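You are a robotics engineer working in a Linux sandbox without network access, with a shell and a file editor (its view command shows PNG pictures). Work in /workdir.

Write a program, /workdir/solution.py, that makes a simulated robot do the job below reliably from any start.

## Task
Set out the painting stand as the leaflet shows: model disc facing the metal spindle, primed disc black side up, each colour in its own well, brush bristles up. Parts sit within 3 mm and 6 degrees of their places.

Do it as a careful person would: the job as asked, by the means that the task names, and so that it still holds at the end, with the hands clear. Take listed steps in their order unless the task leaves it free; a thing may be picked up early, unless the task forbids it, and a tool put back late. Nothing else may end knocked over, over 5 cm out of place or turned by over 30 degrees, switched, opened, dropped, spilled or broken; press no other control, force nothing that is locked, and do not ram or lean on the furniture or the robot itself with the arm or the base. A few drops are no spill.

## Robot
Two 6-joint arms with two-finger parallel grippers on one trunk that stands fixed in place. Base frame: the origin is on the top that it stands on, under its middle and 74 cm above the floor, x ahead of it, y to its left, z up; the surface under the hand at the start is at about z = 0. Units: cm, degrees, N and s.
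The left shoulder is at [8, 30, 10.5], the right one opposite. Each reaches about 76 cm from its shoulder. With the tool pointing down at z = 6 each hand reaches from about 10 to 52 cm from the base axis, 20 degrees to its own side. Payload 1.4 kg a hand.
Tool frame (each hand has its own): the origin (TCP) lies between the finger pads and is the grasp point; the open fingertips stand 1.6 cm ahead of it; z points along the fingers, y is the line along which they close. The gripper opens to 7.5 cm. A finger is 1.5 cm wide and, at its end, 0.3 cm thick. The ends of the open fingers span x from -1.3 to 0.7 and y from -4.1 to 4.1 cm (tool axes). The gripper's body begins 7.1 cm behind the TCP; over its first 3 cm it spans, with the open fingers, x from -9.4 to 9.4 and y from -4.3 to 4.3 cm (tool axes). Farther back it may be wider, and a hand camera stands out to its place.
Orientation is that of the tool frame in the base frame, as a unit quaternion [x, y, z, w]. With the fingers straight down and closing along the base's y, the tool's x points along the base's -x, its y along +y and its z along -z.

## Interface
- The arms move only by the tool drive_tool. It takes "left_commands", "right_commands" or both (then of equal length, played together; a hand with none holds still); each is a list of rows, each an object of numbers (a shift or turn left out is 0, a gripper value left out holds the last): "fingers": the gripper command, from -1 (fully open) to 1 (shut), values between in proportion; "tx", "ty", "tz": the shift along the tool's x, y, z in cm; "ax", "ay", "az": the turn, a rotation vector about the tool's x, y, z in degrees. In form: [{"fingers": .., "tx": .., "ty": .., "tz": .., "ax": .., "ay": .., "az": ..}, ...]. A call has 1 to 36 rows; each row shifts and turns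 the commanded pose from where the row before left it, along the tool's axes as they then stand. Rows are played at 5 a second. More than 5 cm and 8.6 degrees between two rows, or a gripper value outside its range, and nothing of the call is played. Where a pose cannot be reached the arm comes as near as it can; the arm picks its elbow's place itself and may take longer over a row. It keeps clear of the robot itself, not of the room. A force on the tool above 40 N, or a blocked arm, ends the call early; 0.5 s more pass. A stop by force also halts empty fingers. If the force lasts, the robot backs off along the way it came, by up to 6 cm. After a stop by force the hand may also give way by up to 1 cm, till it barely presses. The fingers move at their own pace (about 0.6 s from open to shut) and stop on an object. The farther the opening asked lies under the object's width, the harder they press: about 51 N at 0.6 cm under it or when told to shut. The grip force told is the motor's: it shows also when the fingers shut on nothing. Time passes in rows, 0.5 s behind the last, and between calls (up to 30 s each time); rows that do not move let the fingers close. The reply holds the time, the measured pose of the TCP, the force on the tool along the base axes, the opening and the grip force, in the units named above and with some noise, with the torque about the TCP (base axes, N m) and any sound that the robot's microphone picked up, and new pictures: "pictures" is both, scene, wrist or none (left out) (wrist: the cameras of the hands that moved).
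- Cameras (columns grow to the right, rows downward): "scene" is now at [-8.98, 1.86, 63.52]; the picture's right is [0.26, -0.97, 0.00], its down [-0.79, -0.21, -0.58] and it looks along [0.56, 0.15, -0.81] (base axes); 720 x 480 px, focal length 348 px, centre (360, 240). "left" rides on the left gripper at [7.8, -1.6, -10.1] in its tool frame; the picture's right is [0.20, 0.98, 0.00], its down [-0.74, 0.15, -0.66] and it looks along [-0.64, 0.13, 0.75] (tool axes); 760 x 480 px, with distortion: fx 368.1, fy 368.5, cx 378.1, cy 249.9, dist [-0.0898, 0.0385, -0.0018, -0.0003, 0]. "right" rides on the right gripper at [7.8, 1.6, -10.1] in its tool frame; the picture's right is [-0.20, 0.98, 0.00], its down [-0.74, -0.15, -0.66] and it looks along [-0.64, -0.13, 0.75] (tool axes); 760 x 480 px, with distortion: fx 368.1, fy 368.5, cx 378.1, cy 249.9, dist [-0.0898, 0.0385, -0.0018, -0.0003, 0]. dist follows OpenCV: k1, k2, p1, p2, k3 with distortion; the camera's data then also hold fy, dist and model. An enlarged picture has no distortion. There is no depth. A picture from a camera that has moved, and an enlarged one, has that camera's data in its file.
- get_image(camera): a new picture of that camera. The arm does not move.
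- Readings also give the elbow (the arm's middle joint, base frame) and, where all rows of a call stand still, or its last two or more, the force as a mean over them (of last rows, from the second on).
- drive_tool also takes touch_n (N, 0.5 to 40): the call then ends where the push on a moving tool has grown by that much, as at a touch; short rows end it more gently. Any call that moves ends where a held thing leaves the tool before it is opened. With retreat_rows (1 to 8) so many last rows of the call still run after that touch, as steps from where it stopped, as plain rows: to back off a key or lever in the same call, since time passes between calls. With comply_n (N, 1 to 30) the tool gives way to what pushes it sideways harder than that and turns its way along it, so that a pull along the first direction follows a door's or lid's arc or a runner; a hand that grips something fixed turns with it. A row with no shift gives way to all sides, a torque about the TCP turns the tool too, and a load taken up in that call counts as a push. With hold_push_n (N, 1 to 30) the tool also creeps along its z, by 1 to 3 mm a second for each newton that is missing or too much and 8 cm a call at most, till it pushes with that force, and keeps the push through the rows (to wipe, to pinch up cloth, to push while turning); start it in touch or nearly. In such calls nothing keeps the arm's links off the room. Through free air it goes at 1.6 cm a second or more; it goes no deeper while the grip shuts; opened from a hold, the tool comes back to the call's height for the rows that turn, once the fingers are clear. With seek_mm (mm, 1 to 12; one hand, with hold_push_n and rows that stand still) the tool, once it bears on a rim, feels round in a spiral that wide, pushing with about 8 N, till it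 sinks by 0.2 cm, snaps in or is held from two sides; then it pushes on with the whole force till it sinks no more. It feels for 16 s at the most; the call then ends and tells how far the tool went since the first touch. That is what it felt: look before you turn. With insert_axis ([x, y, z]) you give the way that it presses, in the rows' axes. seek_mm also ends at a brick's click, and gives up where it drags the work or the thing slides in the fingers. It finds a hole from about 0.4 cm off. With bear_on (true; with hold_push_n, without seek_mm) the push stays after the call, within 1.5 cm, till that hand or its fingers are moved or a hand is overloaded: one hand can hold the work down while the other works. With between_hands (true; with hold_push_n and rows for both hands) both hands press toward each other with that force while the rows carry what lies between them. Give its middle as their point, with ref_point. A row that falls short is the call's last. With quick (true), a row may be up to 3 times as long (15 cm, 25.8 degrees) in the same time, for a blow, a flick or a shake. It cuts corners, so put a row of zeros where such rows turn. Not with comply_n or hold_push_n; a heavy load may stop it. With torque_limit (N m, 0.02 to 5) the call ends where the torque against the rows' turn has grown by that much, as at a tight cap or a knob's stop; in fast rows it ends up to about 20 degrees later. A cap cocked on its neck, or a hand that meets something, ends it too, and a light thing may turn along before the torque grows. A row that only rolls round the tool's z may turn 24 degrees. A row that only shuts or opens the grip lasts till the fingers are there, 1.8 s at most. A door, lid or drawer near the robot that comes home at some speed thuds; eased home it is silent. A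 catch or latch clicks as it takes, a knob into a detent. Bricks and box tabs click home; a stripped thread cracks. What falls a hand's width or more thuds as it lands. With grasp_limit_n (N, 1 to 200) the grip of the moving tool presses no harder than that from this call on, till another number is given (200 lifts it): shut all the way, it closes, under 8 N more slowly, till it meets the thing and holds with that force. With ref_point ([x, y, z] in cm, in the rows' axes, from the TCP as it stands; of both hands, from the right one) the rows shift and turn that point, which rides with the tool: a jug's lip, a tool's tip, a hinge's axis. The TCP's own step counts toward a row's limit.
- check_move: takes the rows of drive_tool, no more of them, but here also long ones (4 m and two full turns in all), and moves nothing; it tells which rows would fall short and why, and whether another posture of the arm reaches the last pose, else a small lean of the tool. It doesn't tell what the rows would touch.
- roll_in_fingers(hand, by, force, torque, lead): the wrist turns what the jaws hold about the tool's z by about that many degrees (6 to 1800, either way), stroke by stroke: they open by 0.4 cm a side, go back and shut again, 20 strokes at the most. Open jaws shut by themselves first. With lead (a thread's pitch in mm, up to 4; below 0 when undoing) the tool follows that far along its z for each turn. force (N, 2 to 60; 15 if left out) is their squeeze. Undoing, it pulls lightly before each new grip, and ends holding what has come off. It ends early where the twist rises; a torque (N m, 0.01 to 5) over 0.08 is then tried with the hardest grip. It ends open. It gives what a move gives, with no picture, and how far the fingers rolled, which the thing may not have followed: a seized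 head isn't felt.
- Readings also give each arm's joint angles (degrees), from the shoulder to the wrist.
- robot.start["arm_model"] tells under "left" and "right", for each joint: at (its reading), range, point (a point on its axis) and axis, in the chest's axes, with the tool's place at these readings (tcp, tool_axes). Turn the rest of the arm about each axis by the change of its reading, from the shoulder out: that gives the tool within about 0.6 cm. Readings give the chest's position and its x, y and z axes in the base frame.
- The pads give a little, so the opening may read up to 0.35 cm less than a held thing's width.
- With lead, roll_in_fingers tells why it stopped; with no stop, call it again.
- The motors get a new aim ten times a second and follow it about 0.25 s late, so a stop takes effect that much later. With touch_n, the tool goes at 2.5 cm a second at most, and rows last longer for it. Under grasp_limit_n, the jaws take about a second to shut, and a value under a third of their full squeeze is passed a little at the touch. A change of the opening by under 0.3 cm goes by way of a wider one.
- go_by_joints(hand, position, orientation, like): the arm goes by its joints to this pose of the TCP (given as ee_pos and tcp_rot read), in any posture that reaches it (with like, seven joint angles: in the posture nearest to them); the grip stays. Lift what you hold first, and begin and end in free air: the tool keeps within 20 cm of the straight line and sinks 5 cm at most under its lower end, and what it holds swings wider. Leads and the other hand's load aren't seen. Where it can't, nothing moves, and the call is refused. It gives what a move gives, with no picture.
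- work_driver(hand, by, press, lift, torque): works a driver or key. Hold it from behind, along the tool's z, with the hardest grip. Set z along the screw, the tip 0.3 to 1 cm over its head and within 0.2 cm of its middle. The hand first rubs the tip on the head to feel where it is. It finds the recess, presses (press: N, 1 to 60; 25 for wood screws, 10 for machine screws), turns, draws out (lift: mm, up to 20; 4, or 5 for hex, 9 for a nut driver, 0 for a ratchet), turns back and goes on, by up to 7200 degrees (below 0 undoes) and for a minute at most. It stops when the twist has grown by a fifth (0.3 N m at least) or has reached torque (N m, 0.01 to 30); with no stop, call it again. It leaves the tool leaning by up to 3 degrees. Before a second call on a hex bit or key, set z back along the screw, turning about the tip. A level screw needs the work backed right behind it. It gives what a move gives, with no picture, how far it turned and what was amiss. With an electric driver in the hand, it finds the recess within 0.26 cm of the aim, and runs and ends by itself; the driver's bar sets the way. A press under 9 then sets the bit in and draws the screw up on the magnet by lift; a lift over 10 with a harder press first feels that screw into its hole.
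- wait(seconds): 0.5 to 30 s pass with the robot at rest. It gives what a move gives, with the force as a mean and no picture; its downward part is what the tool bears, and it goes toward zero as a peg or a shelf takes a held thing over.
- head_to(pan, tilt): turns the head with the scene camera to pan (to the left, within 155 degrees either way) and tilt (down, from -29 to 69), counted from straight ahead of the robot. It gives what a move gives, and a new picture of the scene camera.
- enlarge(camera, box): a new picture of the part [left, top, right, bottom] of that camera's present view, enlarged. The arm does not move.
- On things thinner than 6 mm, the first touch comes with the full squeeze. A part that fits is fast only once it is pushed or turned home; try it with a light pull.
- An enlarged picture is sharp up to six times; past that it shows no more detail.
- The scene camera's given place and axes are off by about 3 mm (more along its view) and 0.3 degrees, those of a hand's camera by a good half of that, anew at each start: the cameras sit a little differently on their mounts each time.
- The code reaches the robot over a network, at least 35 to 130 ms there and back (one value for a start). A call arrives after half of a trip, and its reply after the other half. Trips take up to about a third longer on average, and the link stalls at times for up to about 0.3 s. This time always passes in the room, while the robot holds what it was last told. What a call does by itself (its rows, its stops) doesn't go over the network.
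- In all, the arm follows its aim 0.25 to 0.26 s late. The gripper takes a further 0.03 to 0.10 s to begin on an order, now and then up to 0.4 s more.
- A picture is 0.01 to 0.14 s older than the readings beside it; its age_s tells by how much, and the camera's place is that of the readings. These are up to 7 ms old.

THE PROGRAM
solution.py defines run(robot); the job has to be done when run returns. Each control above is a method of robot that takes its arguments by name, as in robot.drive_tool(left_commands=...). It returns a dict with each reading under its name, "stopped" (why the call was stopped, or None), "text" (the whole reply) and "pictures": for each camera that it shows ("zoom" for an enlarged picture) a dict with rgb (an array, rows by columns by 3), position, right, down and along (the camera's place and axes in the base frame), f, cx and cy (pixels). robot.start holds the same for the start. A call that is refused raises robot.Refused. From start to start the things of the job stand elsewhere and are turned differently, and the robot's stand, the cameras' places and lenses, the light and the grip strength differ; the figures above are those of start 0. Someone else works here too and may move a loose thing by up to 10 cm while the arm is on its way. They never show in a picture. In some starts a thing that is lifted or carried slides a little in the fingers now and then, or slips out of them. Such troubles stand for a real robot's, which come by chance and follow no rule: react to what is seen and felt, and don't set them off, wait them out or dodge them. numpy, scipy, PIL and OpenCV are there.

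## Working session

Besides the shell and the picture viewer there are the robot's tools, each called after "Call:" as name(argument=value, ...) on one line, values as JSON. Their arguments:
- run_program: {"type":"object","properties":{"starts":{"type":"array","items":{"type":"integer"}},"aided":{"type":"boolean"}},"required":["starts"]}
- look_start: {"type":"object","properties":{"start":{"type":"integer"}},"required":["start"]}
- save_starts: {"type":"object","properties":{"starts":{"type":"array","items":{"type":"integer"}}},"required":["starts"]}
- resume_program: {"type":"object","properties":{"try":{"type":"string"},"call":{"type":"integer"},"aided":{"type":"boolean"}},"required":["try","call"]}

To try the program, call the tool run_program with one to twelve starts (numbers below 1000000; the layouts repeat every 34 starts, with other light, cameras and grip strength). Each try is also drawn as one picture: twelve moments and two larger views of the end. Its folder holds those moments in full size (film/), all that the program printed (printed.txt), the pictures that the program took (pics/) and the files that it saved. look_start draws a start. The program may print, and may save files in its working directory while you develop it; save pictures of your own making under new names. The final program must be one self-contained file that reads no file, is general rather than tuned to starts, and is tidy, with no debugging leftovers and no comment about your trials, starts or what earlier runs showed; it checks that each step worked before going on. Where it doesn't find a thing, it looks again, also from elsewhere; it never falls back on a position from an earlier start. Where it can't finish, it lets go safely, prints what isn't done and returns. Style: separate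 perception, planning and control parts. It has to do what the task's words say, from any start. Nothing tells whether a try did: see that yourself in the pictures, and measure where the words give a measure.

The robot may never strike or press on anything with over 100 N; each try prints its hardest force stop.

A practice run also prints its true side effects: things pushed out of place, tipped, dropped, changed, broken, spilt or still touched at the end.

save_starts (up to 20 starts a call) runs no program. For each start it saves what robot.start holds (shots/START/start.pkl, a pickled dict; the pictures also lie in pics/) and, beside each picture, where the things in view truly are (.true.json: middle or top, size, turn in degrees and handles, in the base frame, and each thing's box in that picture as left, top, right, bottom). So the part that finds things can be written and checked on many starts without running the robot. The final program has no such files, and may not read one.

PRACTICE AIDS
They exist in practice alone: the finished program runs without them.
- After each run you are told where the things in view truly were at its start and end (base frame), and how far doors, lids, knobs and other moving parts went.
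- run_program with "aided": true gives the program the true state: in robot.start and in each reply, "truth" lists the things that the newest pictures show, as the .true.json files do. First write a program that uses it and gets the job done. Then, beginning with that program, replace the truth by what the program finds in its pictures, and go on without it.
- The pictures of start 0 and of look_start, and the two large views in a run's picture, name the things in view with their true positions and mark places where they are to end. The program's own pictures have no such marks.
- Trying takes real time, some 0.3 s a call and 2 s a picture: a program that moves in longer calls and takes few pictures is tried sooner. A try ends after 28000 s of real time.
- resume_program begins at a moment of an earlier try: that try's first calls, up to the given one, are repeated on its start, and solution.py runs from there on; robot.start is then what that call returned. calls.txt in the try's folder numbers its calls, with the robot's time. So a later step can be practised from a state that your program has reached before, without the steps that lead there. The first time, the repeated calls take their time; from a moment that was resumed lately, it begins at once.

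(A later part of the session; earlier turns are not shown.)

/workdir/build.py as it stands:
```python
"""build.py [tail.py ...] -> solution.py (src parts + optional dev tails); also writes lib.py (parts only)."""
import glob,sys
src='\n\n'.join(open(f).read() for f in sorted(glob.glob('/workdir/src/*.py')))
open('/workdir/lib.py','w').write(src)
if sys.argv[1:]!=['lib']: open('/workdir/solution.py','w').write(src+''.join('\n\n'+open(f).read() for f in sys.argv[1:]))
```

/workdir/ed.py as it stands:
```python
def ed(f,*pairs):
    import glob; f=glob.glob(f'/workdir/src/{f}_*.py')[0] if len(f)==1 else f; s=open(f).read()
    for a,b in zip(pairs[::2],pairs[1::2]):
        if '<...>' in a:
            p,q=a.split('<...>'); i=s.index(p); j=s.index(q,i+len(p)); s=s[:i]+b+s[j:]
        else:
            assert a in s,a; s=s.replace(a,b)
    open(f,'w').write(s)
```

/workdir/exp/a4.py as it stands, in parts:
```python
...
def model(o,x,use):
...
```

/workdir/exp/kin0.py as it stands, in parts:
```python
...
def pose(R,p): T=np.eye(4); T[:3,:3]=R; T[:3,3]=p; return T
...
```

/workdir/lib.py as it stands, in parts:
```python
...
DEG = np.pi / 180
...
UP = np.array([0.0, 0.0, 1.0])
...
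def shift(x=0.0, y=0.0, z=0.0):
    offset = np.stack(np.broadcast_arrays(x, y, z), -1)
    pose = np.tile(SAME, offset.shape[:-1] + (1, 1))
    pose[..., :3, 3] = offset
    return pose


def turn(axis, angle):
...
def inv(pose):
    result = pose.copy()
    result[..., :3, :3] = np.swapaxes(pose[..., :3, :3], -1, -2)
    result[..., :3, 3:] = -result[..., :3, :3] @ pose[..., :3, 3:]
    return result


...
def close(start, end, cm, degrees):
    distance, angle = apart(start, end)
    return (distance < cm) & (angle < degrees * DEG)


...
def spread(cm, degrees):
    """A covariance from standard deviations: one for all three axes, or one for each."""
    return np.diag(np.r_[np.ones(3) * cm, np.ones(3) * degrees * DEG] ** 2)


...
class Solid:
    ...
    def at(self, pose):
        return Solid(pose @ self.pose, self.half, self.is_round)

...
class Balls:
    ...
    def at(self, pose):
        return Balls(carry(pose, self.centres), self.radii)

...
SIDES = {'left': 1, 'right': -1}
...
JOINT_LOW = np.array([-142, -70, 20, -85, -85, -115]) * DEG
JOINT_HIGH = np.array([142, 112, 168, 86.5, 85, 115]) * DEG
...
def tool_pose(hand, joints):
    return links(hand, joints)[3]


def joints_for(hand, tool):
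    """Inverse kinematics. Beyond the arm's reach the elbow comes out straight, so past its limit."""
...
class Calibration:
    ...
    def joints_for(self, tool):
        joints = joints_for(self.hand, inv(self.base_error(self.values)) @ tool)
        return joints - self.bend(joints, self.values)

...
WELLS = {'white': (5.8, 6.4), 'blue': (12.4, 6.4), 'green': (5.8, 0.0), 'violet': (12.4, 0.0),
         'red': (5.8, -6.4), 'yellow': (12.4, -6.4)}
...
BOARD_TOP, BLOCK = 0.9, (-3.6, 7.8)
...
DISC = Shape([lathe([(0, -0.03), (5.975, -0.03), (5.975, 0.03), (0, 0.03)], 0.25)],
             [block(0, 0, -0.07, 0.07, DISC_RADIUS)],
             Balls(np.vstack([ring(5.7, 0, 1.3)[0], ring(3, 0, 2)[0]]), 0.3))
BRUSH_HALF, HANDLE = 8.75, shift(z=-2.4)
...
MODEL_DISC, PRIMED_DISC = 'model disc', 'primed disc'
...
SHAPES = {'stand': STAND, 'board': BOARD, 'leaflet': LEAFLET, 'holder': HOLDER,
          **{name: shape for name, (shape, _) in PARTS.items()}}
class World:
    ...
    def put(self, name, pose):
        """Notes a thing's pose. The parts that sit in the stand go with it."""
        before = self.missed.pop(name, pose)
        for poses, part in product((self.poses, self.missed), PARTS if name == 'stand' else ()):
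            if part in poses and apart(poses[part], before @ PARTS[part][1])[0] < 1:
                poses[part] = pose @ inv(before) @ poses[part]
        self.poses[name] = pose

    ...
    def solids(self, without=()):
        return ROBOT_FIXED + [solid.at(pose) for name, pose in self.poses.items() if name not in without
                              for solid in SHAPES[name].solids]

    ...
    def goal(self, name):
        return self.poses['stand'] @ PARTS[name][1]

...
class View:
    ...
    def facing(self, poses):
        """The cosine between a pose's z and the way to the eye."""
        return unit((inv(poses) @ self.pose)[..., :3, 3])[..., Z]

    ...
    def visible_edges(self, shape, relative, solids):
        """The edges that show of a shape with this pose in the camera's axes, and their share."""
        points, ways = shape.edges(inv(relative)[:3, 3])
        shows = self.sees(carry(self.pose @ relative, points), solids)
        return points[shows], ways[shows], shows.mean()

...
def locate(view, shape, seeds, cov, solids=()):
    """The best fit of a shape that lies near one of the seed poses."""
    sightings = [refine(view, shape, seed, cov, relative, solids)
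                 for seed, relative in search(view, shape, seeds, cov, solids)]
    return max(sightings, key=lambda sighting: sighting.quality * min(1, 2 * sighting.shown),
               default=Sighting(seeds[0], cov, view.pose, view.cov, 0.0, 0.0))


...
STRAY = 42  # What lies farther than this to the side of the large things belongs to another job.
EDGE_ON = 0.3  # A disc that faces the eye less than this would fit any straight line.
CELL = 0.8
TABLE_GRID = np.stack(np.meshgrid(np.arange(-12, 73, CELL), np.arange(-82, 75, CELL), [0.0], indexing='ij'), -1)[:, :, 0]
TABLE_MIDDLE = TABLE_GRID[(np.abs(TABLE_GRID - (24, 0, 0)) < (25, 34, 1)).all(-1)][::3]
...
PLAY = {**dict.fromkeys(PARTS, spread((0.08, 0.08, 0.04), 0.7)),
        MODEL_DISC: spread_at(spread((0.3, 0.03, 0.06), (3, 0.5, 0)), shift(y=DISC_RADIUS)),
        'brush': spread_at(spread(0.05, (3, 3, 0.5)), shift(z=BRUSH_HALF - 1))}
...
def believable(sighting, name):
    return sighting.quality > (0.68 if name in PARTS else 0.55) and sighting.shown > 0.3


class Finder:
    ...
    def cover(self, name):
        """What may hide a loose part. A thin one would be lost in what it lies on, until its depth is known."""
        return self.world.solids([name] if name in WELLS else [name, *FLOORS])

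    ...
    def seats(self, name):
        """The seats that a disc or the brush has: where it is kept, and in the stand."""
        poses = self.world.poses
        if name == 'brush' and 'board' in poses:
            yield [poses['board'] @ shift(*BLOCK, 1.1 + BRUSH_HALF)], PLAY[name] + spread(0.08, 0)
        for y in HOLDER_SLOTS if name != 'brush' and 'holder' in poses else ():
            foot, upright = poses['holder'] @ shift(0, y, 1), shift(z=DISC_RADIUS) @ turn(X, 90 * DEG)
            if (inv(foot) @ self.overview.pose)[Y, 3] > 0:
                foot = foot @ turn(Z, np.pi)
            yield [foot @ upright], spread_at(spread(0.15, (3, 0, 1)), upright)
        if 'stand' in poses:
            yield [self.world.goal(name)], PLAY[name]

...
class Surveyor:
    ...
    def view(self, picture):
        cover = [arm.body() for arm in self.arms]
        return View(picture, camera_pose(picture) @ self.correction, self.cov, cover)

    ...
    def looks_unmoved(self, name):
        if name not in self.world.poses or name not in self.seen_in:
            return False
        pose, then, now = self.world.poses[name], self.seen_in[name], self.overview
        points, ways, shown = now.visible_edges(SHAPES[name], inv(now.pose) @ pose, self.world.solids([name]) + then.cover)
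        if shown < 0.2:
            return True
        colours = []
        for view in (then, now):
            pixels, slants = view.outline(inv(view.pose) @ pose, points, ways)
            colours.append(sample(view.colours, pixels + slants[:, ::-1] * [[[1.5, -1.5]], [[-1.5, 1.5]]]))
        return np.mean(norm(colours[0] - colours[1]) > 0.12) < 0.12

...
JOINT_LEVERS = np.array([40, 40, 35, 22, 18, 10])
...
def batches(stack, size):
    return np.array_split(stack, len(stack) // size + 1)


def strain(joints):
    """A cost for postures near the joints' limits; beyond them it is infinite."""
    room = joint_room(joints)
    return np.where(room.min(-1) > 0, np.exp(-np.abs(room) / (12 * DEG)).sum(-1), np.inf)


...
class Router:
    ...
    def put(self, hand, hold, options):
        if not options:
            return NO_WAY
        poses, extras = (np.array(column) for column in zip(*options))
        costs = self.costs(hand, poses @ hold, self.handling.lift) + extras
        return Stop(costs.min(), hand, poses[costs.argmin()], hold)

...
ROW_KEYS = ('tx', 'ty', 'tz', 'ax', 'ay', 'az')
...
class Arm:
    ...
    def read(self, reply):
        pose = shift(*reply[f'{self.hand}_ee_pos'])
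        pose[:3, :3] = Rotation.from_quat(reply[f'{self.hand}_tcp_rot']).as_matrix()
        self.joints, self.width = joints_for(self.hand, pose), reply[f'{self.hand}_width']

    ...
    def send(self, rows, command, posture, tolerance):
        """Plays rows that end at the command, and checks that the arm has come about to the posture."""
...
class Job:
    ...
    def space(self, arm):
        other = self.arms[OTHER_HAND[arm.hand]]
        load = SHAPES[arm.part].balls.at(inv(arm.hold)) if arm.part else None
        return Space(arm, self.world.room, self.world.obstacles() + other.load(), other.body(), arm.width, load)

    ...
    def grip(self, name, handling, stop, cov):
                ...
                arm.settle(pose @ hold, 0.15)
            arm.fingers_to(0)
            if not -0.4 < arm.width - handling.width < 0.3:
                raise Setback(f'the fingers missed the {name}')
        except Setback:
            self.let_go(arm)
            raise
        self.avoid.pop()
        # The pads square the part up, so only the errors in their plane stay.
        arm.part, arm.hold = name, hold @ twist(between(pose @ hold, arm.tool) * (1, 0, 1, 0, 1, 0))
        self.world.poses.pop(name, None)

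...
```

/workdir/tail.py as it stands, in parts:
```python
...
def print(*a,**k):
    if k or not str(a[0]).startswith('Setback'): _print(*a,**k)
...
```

View /workdir/v/m.png

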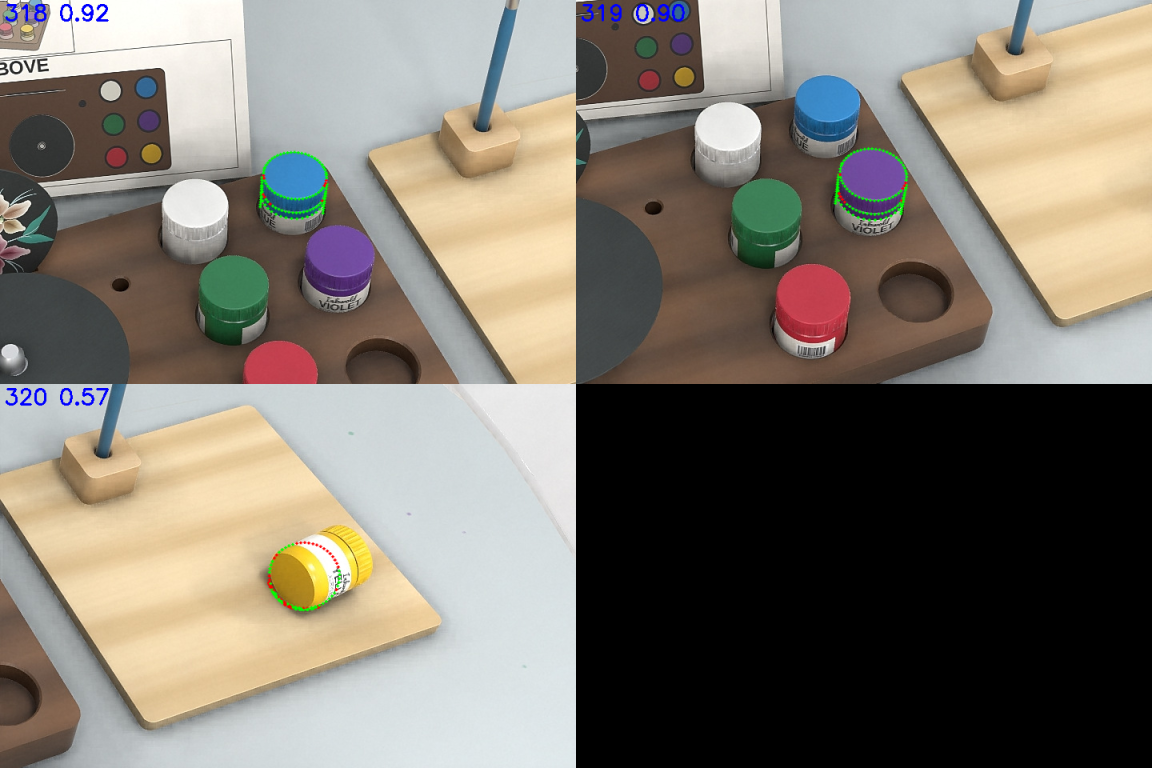

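```bash
cd /workdir && export OMP_NUM_THREADS=1 && cat > e1.py <<'E'
from ed import ed
ed('e', '''        """The colours in one of a view's images of what shows of a jar's upper end or a disc's side."""
        rings = [(1.2, 1.8 if pose[Z, Z] > -0.5 else -1.8)] if name in WELLS else [(radius, 0) for radius in (2, 3, 4, 5)]
''', '''        """The colours in one of a view's images of what shows of a jar's nearer end or a disc's side."""
        end = 1.8 if view.facing(pose) > -0.15 else -2.0
        rings = [(1.2, end)] if name in WELLS else [(radius, 0) for radius in (2, 3, 4, 5)]
''')
E
python3 e1.py; python3 build.py lib; awk 'length>120' lib.py | wc -l; awk 'length>130' lib.py | wc -l; python3 -m pyflakes lib.py 2>&1 | head; python3 - <<'E'
import re,ast,collections
s=open('lib.py').read(); t=ast.parse(s); names=set()
for n in ast.walk(t):
    if isinstance(n,(ast.FunctionDef,ast.ClassDef)): names.add(n.name)
    if isinstance(n,ast.Name) and isinstance(n.ctx,ast.Store): names.add(n.id)
    if isinstance(n,ast.Attribute) and isinstance(n.ctx,ast.Store): names.add(n.attr)
    if isinstance(n,ast.alias): names.add(n.asname or n.name)
c=collections.Counter(re.findall(r'\w+',s)); print([n for n in names if c[n]<2])
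E
cat src/a_geometry.py; sed -n 1,89p src/b_robot.py; sed -n 113,170p src/b_robot.py
```

```text
17
2
python3.13: No module named pyflakes
['run']
"""Sets out the painting stand as its leaflet shows.

Parts of this file: geometry, the robot's model, the things' models, perception, planning,
control and the job itself. Lengths are in cm and angles in radians. A pose is a 4 x 4 matrix,
and most functions also take stacks of them. A twist is a small shift and turn in a pose's own
axes; every covariance is that of such a twist.
"""
from collections import namedtuple
from contextlib import suppress
from copy import copy
from functools import cached_property
from itertools import permutations, product

import cv2
import numpy as np
from scipy.linalg import block_diag
from scipy.sparse.csgraph import dijkstra
from scipy.spatial.transform import Rotation

# ======================================================================================
# Geometry
# ======================================================================================

DEG = np.pi / 180
X, Y, Z = 0, 1, 2
UP = np.array([0.0, 0.0, 1.0])
SAME = np.eye(4)


def shift(x=0.0, y=0.0, z=0.0):
    offset = np.stack(np.broadcast_arrays(x, y, z), -1)
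    pose = np.tile(SAME, offset.shape[:-1] + (1, 1))
    pose[..., :3, 3] = offset
    return pose


def turn(axis, angle):
    i, j = (axis + 1) % 3, (axis + 2) % 3
    pose = np.tile(SAME, np.shape(angle) + (1, 1))
    pose[..., i, i] = pose[..., j, j] = np.cos(angle)
    pose[..., j, i] = np.sin(angle)
    pose[..., i, j] = -pose[..., j, i]
    return pose


def twist(vector):
    pose = shift(vector[..., 0], vector[..., 1], vector[..., 2])
    turns = Rotation.from_rotvec(vector[..., 3:].reshape(-1, 3)).as_matrix()
    pose[..., :3, :3] = turns.reshape(vector.shape[:-1] + (3, 3))
    return pose


def inv(pose):
    result = pose.copy()
    result[..., :3, :3] = np.swapaxes(pose[..., :3, :3], -1, -2)
    result[..., :3, 3:] = -result[..., :3, :3] @ pose[..., :3, 3:]
    return result


def between(start, end):
    """The twist that takes one pose to the other."""
    step = inv(start) @ end
    turns = Rotation.from_matrix(step[..., :3, :3].reshape(-1, 3, 3)).as_rotvec()
    return np.concatenate([step[..., :3, 3], turns.reshape(step.shape[:-2] + (3,))], -1)


def apart(start, end):
    """Distance and angle between two poses."""
    step = between(start, end)
    return norm(step[..., :3]), norm(step[..., 3:])


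def close(start, end, cm, degrees):
    distance, angle = apart(start, end)
    return (distance < cm) & (angle < degrees * DEG)


def carry(pose, points):
    return points @ np.swapaxes(pose[..., :3, :3], -1, -2) + pose[..., None, :3, 3]


def norm(vectors):
    return np.sqrt(np.einsum('...i,...i', vectors, vectors))


def unit(vectors):
    return vectors / np.maximum(norm(vectors), 1e-9)[..., None]


def along(origin, axis):
    """A pose whose z is the axis and whose y is level."""
    z = unit(np.asarray(axis, float))
    y = unit(np.cross(UP, z) + [0, 1e-7, 0])
    pose = shift(*origin)
    pose[:3, :3] = np.c_[np.cross(y, z), y, z]
    return pose


def spread(cm, degrees):
    """A covariance from standard deviations: one for all three axes, or one for each."""
    return np.diag(np.r_[np.ones(3) * cm, np.ones(3) * degrees * DEG] ** 2)


def spread_at(cov, offset):
    """The covariance of a pose that rides at an offset on a pose with the given covariance."""
    back = inv(offset)
    adjoint = block_diag(back[:3, :3], back[:3, :3])
    adjoint[:3, 3:] = np.cross(back[:3, 3], back[:3, :3].T).T
    return adjoint @ cov @ adjoint.T


class Solid:
    """A box, or a cylinder about z, given by its middle's pose and its half sizes."""

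    def __init__(self, pose, half, is_round=False):
        self.pose, self.half, self.is_round = pose, np.array(half, float), is_round

    def at(self, pose):
        return Solid(pose @ self.pose, self.half, self.is_round)

    def local(self, points):
        return (points - self.pose[:3, 3]) @ self.pose[:3, :3]

    def distance(self, points):
        p = np.abs(self.local(points))
        if self.is_round:
            gaps = [np.hypot(p[..., 0], p[..., 1]) - self.half[0], p[..., 2] - self.half[2]]
        else:
            gaps = [p[..., i] - self.half[i] for i in range(3)]
        outside = np.sqrt(sum(np.maximum(gap, 0) ** 2 for gap in gaps))
        return outside + np.minimum(np.maximum.reduce(gaps), 0)

    def hides(self, eye, points, margin):
        start, half = self.local(eye), self.half + margin
        way = self.local(points) - start + 1e-9
        middle, reach = -start / way, np.abs(half / way)
        if self.is_round:
            square = (way[:, :2] ** 2).sum(1)
            nearest = -(way[:, :2] @ start[:2]) / square
            room = nearest ** 2 - (start[:2] @ start[:2] - half[0] ** 2) / square
            middle[:, :2] = nearest[:, None]
            reach[:, :2] = np.sqrt(np.maximum(room, 0))[:, None]
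        return np.maximum((middle - reach).max(1), 0) < np.minimum((middle + reach).min(1), 1)


class Balls:
    """A body made of spheres."""

    def __init__(self, centres, radii):
        self.centres = np.asarray(centres, float)
        self.radii = np.ones(self.centres.shape[-2]) * radii

    @staticmethod
    def row(start, end, radius, count):
        return Balls(np.linspace(start, end, count), radius)

    @staticmethod
    def join(bodies):
        return Balls(np.concatenate([body.centres for body in bodies], -2),
                     np.concatenate([body.radii for body in bodies]))

    def at(self, pose):
        return Balls(carry(pose, self.centres), self.radii)

    def distance(self, points):
        squares = ((points ** 2).sum(-1)[..., None] + (self.centres ** 2).sum(-1)[..., None, :]
                   - 2 * points @ np.swapaxes(self.centres, -1, -2))
        return (np.sqrt(np.maximum(squares, 0)) - self.radii).min(-1)

    def gap(self, body):
        return (body.distance(self.centres) - self.radii).min(-1)

    def hides(self, eye, points, margin):
        centres, length = self.centres - eye, norm(points - eye)[:, None]
        ahead = unit(points - eye) @ centres.T
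        nearest = np.clip(ahead, 3.0, length)
        squares = (centres ** 2).sum(1) - 2 * nearest * ahead + nearest ** 2
        return (squares < (self.radii + margin) ** 2).any(1)


def block(x, y, bottom, top, half_x, half_y=None):
    """An upright box, or without half_y an upright cylinder."""
    half = (half_x, half_y or half_x, (top - bottom) / 2)
    return Solid(shift(x, y, (top + bottom) / 2), half, half_y is None)
# ======================================================================================
# The robot's model
# ======================================================================================

SIDES = {'left': 1, 'right': -1}
UPPER_ARM, FOREARM, FOREARM_BEND, WRIST = 26.4, 25.224, 13.76 * DEG, 7.41
SHOULDER_AHEAD = 2.0
WRIST_TO_TOOL = shift(4.4, 0, 16.62)
FULL_OPENING = 7.5
JOINT_LOW = np.array([-142, -70, 20, -85, -85, -115]) * DEG
JOINT_HIGH = np.array([142, 112, 168, 86.5, 85, 115]) * DEG
JOINT_STIFFNESS = np.array([8000, 8000, 8000, 1000, 1000, 1000])
JOINT_TRAIL = np.array([0.13, 0.26, 0.21, 0.15, 0.15, 0.13]) * DEG

# Cuts through a finger: tool z, its ends along tool x, and its thickness.
FINGER_CUTS = [(1.38, -0.6, 0.5, 0.42), (0.75, -1.2, 0.5, 0.58), (0.0, -2.0, 0.5, 0.78),
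               (-0.8, -2.8, 0.55, 1.0), (-1.7, -3.7, 0.6, 1.3), (-2.8, -4.9, 0.7, 1.8),
               (-4.2, -6.4, 0.8, 2.3), (-6.0, -9.6, 1.0, 2.8)]
HAND_BODY = Balls.join(
    [Balls.row((-8.6, y, -7.9), (0.0, y, -7.9), 1.25, 5) for y in (-3.1, 0, 3.1)]
    + [Balls.row((-4.4, 0, -10.8), (-4.4, 0, -17.2), 3.3, 4), Balls([(-8, 0, -9.8)], 2.2)])
WRIST_BODY = Balls([(0, 0, 0), (-3.5, 0, 3), (-5, 0, WRIST), (-7.6, 0, WRIST)], [4.2, 3.4, 4, 4])
FOREARM_BODY = Balls.join([Balls([(0, 0, 0)], 5.8), Balls.row((-6, -2.3, 3.5), (-6, 2.3, 3.5), 3.3, 2),
                           Balls.row((-4.5, 0, 5), (-0.8, 0, 22), 3.7, 6)])
UPPER_BODY = Balls.row((0, 0, 0), (0, 0, 22), [4.65, 4.1, 3.4, 3.4, 3.9, 4.6], 6)
UPPER_BODY_EXCESS = 0.5  # The spheres stand out from the true link by at least this much.
FOOT_GUARDS = Balls([(6.3, y, 2.8) for y in (-36.8, -23.2, 23.2, 36.8)], 4.6)  # The robot keeps its hands out of these.
ROBOT_FIXED = ([block(0, 0, 0, 9, 5.4), Solid(along((-8.5, 0, 35), (-0.29, 0, 1)), (3, 3, 32), True)]
               + [block(6, y, 0, 1.0, 3.6, 10.1) for y in (30, -30)]
               + [block(6, y, 0, 9, 3.7) for y in (30, -30)])


def arm_base(hand):
    return shift(6, 30 * SIDES[hand], 10.5)


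def links(hand, joints):
    """Poses of the upper arm, the forearm, the wrist and the tool."""
    q = np.moveaxis(joints, -1, 0)
    upper = arm_base(hand) @ turn(Z, q[0]) @ shift(SHOULDER_AHEAD) @ turn(Y, q[1])
    fore = upper @ shift(z=UPPER_ARM) @ turn(Y, q[2] - FOREARM_BEND)
    wrist = fore @ shift(z=FOREARM) @ turn(Y, q[3] + FOREARM_BEND)
    return upper, fore, wrist, wrist @ shift(z=WRIST) @ turn(X, q[4]) @ turn(Z, q[5]) @ WRIST_TO_TOOL


def tool_pose(hand, joints):
    return links(hand, joints)[3]


def joints_for(hand, tool):
    """Inverse kinematics. Beyond the arm's reach the elbow comes out straight, so past its limit."""
    wrist = inv(arm_base(hand)) @ tool @ inv(WRIST_TO_TOOL)
    x, y, z = np.moveaxis(wrist[..., :3, 3], -1, 0)
    swing = np.arctan2(y, x)
    axes = turn(Z, -swing) @ wrist
    pitch = np.arctan2(axes[..., 0, 2], axes[..., 2, 2]) % (2 * np.pi)
    ahead, high = np.hypot(x, y) - SHOULDER_AHEAD - WRIST * np.sin(pitch), z - WRIST * np.cos(pitch)
    cosine = (ahead ** 2 + high ** 2 - UPPER_ARM ** 2 - FOREARM ** 2) / (2 * UPPER_ARM * FOREARM)
    bend = np.arccos(np.clip(cosine, -1, 1))
    shoulder = np.arctan2(ahead, high) - np.arctan2(FOREARM * np.sin(bend), UPPER_ARM + FOREARM * np.cos(bend))
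    elbow = bend + FOREARM_BEND
    return np.stack([swing, shoulder, elbow, pitch - shoulder - elbow,
                     -np.arcsin(np.clip(axes[..., 1, 2], -1, 1)),
                     np.arctan2(axes[..., 1, 0], axes[..., 1, 1])], -1)


def sag(hand, joints, weight):
    """How far the soft joints give under a weight in the hand, for a stack of postures."""
    heights = tool_pose(hand, joints[:, None] + 1e-5 * np.eye(7)[:, 1:])[..., Z, 3]
    return weight * (heights[:, :1] - heights[:, 1:]) / 1e-5 / JOINT_STIFFNESS


def joint_room(joints):
    """How far each joint is from the nearer end of its range."""
    return np.minimum(joints - JOINT_LOW, JOINT_HIGH - joints)


def steerable(joints):
    """Whether the tool's pose fixes the posture: the wrist is well out from the first axis and not bent back."""
    shoulder, elbow, pitch = np.moveaxis(np.cumsum(joints[..., 1:4], -1), -1, 0)
    out = SHOULDER_AHEAD + UPPER_ARM * np.sin(shoulder) + FOREARM * np.sin(elbow - FOREARM_BEND) + WRIST * np.sin(pitch)
    return (out > 9) & (pitch > 20 * DEG) & (pitch < 260 * DEG)


def palm_body(hand):
    camera = (8.4, -1.7 * SIDES[hand], -11.0)
    return Balls.join([HAND_BODY, Balls([camera], 1.85), Balls.row((0, 0, -12), (6, camera[1], -11.4), 0.8, 4)])



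    def __init__(self, hand, mount):
        self.hand, self.given_mount = hand, mount
        self.values, self.sightings = np.zeros(len(self.SIZES)), []
        # However large the single errors are, with the hand over the table they nearly cancel at the fingertips.
        tips = self.links(np.array([[0, 15, 90, 70, 0, 0]]) * DEG, self.nudged())[3][:, :3, 3]
        slopes = (tips[1:] - tips[0]) / 1e-5
        self.prior_weight = np.diag(self.SIZES ** -2) + slopes @ slopes.T / 0.8 ** 2
        self.cov = np.linalg.inv(self.prior_weight)

    def nudged(self):
        return self.values + 1e-5 * np.eye(len(self.values) + 1)[:, 1:]

    def bend(self, joints, values):
        upper, fore, wrist, tool = links(self.hand, joints)
        fall = np.cross(tool[..., :3, 2], -UP)
        loads = [np.zeros(joints.shape[:-1]), -(upper[..., 2, 0] + fore[..., 2, 0]) / 2, -fore[..., 2, 0],
                 (fall * wrist[..., :3, 1]).sum(-1), (fall * wrist[..., :3, 0]).sum(-1), -tool[..., 2, 1]]
        return values[..., :6] + values[..., 6:12] * np.stack(loads, -1)

    def base_error(self, values):
        return arm_base(self.hand) @ twist(values[..., 12:18]) @ inv(arm_base(self.hand))

    def links(self, joints, values=None):
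        values = self.values if values is None else values
        base = self.base_error(values)
        return [base @ frame for frame in links(self.hand, joints + self.bend(joints, values))]

    def joints_for(self, tool):
        joints = joints_for(self.hand, inv(self.base_error(self.values)) @ tool)
        return joints - self.bend(joints, self.values)

    @property
    def mount(self):
        return self.given_mount @ twist(self.values[18:])

    def camera_slopes(self, joints):
        """The camera's poses for a stack of postures, and their slopes along the unknowns."""
        trials = self.nudged()
        poses = self.links(joints[:, None], trials)[3] @ self.given_mount @ twist(trials[:, 18:])
        return poses[:, 0], np.swapaxes(between(poses[:, :1], poses[:, 1:]), 1, 2) / 1e-5

    def camera(self, joints):
        """The camera's pose and its covariance."""
        (pose,), (slopes,) = self.camera_slopes(joints[None])
        return pose, slopes @ self.cov @ slopes.T + spread_at(self.PLAY, self.given_mount)

    def learn(self, joints, camera, cov):
        self.sightings.append((joints, camera, np.linalg.inv(cov + spread_at(self.PLAY, self.given_mount))))
        joints, cameras, weights = (np.array(column) for column in zip(*self.sightings))
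        for step in range(4):
            poses, slopes = self.camera_slopes(joints)
            errors = between(poses, cameras)
            misfit = np.einsum('ni,nij,nj->n', errors, weights, errors) * (step > 0)
            pull = np.swapaxes(slopes, 1, 2) @ weights / (1 + misfit / 20)[:, None, None]
            self.cov = np.linalg.inv((pull @ slopes).sum(0) + self.prior_weight)
            self.values = self.values + self.cov @ (np.einsum('nij,nj->i', pull, errors) - self.prior_weight @ self.values)
```

```bash
cd /workdir && cat > e1.py <<'E'
from ed import ed
ed('e', '''        if shown < 0.2:
            return True''', '''        if shown < LEAST_SHOWN + 0.02:
            return True''', 'sighting.shown > 0.3', 'sighting.shown > LEAST_SHOWN',
'''EDGE_ON = 0.3''', '''LEAST_SHOWN = 0.3  # Of less of its outline, a thing is not known for sure.
EDGE_ON = 0.3''',
'''        if name == 'brush' and 'board' in poses:
            yield [poses['board'] @ shift(*BLOCK, 1.1 + BRUSH_HALF)], PLAY[name] + spread(0.08, 0)
''', '''        for error in (0.08, 0.6) if name == 'brush' and 'board' in poses else ():
            yield [poses['board'] @ shift(*BLOCK, 1.1 + BRUSH_HALF)], PLAY[name] + spread((error, error, 0.08), 0)
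''',
'''TABLE_GRID = np.stack(np.meshgrid(np.arange(-12, 73, CELL), np.arange(-82, 75, CELL), [0.0], indexing='ij'), -1)[:, :, 0]''',
'''TABLE_GRID = shift(np.arange(-12, 73, CELL)[:, None], np.arange(-82, 75, CELL))[..., :3, 3]''')
ed('h', '''        # The pads square the part up, so only the errors in their plane stay.
''', '''        # The pads centre the part between them, so only the errors in their plane stay.
''')
E
python3 e1.py; python3 build.py lib; grep -n '.\{121,\}' src/*.py | sed 's/  */ /g'
```

```text
src/b_robot.py:169: self.values = self.values + self.cov @ (np.einsum('nij,nj->i', pull, errors) - self.prior_weight @ self.values)
src/c_things.py:186: return self.solids(without) + [solid.at(pose) for name, pose in self.missed.items() for solid in SHAPES[name].solids]
src/e_survey.py:211: """Of the two tilts that look alike, the disc has that at which it lies lower. Its painted side is the dark one."""
src/e_survey.py:216: mirrored = locate(view, DISC, [sight @ turn(Z, np.pi) @ inv(sight) @ pose], spread(0.3, (3, 3, 0)), self.cover(name))
src/e_survey.py:308: tall = [self.world.poses[disc][:3, 3] + 2 * UP for disc in (MODEL_DISC, PRIMED_DISC) if disc in self.world.poses]
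src/e_survey.py:322: points, ways, shown = now.visible_edges(SHAPES[name], inv(now.pose) @ pose, self.world.solids([name]) + then.cover)
src/f_planning.py:69:# Other ways to take a part: a jar with little room, on its head or by its ends, and the flat or the thin one lying down.
src/f_planning.py:133: """The distances of the hand's spheres from the upper arms and feet, as the robot reckons them from its readings."""
src/f_planning.py:163: nodes = start + share * (goal - start) + rng.normal(size=(count, 6)) * rng.uniform(2, 18, (count, 1)) / JOINT_LEVERS
src/f_planning.py:211: return joints[np.argmin((tools @ inv(hold))[:, Z, 3] + 0.1 * strain(joints) - 100 * np.minimum(space.slack(joints), 0))]
src/f_planning.py:250: table = [self.costs(hand, pose @ batch, self.handling.rise) for batch in batches(holds.reshape(-1, 4, 4), 700)]
src/f_planning.py:267: self.known_finishes[key] = self.put(hand, hold, [(goal @ way, cost) for way, cost in self.handling.sittings])
src/f_planning.py:335: costs = (np.maximum(strain(joints), strain(giving)) + 0.04 * poses[:, Z, 3])[:, None] + strain(taking) + onward[best]
src/g_control.py:74: arrived = close(tool_pose(self.hand, posture), tool_pose(self.hand, self.joints), 0.6 if cut_short else tolerance, 7)
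src/g_control.py:100: self.send([dict(zip(ROW_KEYS, step)) for step in steps.tolist()], poses[chunk[-1]], postures[chunk[-1]], tolerance)
src/g_control.py:115: progress = np.r_[0, np.cumsum(np.max([distances / (2.0 if self.part else 3.5), angles / (7 * DEG), swings / (8 * DEG)], 0))]
```

```bash
cd /workdir && export OMP_NUM_THREADS=1 && cat > e1.py <<'E'
from ed import ed
ed('b', '''            self.values = self.values + self.cov @ (np.einsum('nij,nj->i', pull, errors) - self.prior_weight @ self.values)''',
'''            downhill = np.einsum('nij,nj->i', pull, errors) - self.prior_weight @ self.values
            self.values = self.values + self.cov @ downhill''')
ed('c', '''        return self.solids(without) + [solid.at(pose) for name, pose in self.missed.items() for solid in SHAPES[name].solids]''',
'''        hidden = [solid.at(pose) for name, pose in self.missed.items() for solid in SHAPES[name].solids]
        return self.solids(without) + hidden''')
ed('e', '''Of the two tilts that look alike, the disc has that at which it lies lower. Its painted side is the dark one.''',
'''Of two tilts that look alike, the disc has that at which it lies lower. Its painted side is dark.''',
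'''        mirrored = locate(view, DISC, [sight @ turn(Z, np.pi) @ inv(sight) @ pose], spread(0.3, (3, 3, 0)), self.cover(name))
        poses = []
        for pose in (pose, mirrored.pose):''', '''        mirrored, poses = sight @ turn(Z, np.pi) @ inv(sight) @ pose, []
        for pose in (pose, locate(view, DISC, [mirrored], spread(0.3, (3, 3, 0)), self.cover(name)).pose):''',
'''        tall = [self.world.poses[disc][:3, 3] + 2 * UP for disc in (MODEL_DISC, PRIMED_DISC) if disc in self.world.poses]''',
'''        tall = [pose[:3, 3] + 2 * UP for name, pose in self.world.poses.items() if SHAPES[name] is DISC]''',
'''        points, ways, shown = now.visible_edges(SHAPES[name], inv(now.pose) @ pose, self.world.solids([name]) + then.cover)''',
'''        solids = self.world.solids([name]) + then.cover
        points, ways, shown = now.visible_edges(SHAPES[name], inv(now.pose) @ pose, solids)''')
ed('f', '''# Other ways to take a part: a jar with little room, on its head or by its ends, and the flat or the thin one lying down.''',
'''# Other ways to take a part, where there is little room or it has fallen.''',
'''The distances of the hand's spheres from the upper arms and feet, as the robot reckons them from its readings.''',
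'''How far the hand's spheres are from the upper arms and feet, as the robot reckons from its readings.''',
'''            nodes = start + share * (goal - start) + rng.normal(size=(count, 6)) * rng.uniform(2, 18, (count, 1)) / JOINT_LEVERS
            nodes = np.vstack([ends, np.clip(nodes, JOINT_LOW, JOINT_HIGH)])''',
'''            detours = rng.normal(size=(count, 6)) * rng.uniform(2, 18, (count, 1)) / JOINT_LEVERS
            nodes = np.vstack([ends, np.clip(start + share * (goal - start) + detours, JOINT_LOW, JOINT_HIGH)])''',
'''    joints = space.model.joints_for(tools)
    return joints[np.argmin((tools @ inv(hold))[:, Z, 3] + 0.1''', '''    joints, heights = space.model.joints_for(tools), (tools @ inv(hold))[:, Z, 3]
    return joints[np.argmin(heights + 0.1''',
'''        for hand in SIDES:
            table = [self.costs(hand, pose @ batch, self.handling.rise) for batch in batches(holds.reshape(-1, 4, 4), 700)]''',
'''        tools = pose @ holds.reshape(-1, 4, 4)
        for hand in SIDES:
            table = [self.costs(hand, batch, self.handling.rise) for batch in batches(tools, 700)]''',
'''            goal = self.world.goal(self.name)
            self.known_finishes[key] = self.put(hand, hold, [(goal @ way, cost) for way, cost in self.handling.sittings])''',
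'''            options = [(self.world.goal(self.name) @ way, cost) for way, cost in self.handling.sittings]
            self.known_finishes[key] = self.put(hand, hold, options)''',
'''        costs = (np.maximum(strain(joints), strain(giving)) + 0.04 * poses[:, Z, 3])[:, None] + strain(taking) + onward[best]''',
'''        offering = np.maximum(strain(joints), strain(giving)) + 0.04 * poses[:, Z, 3]
        costs = offering[:, None] + strain(taking) + onward[best]''')
ed('g', '''        arrived = close(tool_pose(self.hand, posture), tool_pose(self.hand, self.joints), 0.6 if cut_short else tolerance, 7)''',
'''        aim, actual = tool_pose(self.hand, posture), tool_pose(self.hand, self.joints)
        arrived = close(aim, actual, 0.6 if cut_short else tolerance, 7)''',
'''            try:
                self.send([dict(zip(ROW_KEYS, step)) for step in steps.tolist()], poses''', '''            rows = [dict(zip(ROW_KEYS, step)) for step in steps.tolist()]
            try:
                self.send(rows, poses''',
'''        progress = np.r_[0, np.cumsum(np.max([distances / (2.0 if self.part else 3.5), angles / (7 * DEG), swings / (8 * DEG)], 0))]''',
'''        durations = np.max([distances / (2.0 if self.part else 3.5), angles / (7 * DEG), swings / (8 * DEG)], 0)
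        progress = np.r_[0, np.cumsum(durations)]''')
E
python3 e1.py; python3 build.py tail.py; grep -c '.\{121,\}' lib.py; python3 t3.py 35 47 | cut -c1-200; python3 t5.py 13 26; python3 t8.py 159:yel; rm -rf src_v6; cp -r src src_v6; df -h /workdir | tail -1; du -sh runs
```

```text
0
35 [] 14 11 [] sta 0.98 0.2 0 | boa 0.89 0.3 1 | lea 0.73 0.3 0 | hol 0.94 0.1 0 | mod 1.0 0.94 0.3 0 | pri 1.0 0.3 0 | whi 0.92 0.3 1 | blu 0.9 0.3 0 | gre 0.88 0.3 0 | vio 0.87 0.2 0 | red 0.91 0.2 
47 [] 14 9 [] sta 0.99 0.5 1 | boa 0.74 0.4 0 | lea 0.71 0.7 1 | hol 0.62 0.6 180 | mod 1.0 0.5 0 | pri 1.0 1.0 0.5 0 | whi 0.9 0.4 180 | blu 0.85 0.4 0 | gre 0.92 0.4 0 | vio 0.89 0.5 0 | red 0.87 0.
13 mo 2L pr 9Lh wh 16Lh bl 3R gr 2L vi 2L re 3L ye 5R br 2L 17s
26 mo 3L pr 9Lh wh 4R bl 3L gr 2L vi 2L re 5cL ye 3L br 2L 11s
159 yellow [27.3, -50.8, 2.9, -172.0, 90.0] err [0.36 0.03 0.03] tilt 90 q 0.90 sh 1.00  1s 0s
/dev/vda        252G   12G   71G  14% /
9.5G	runs
```

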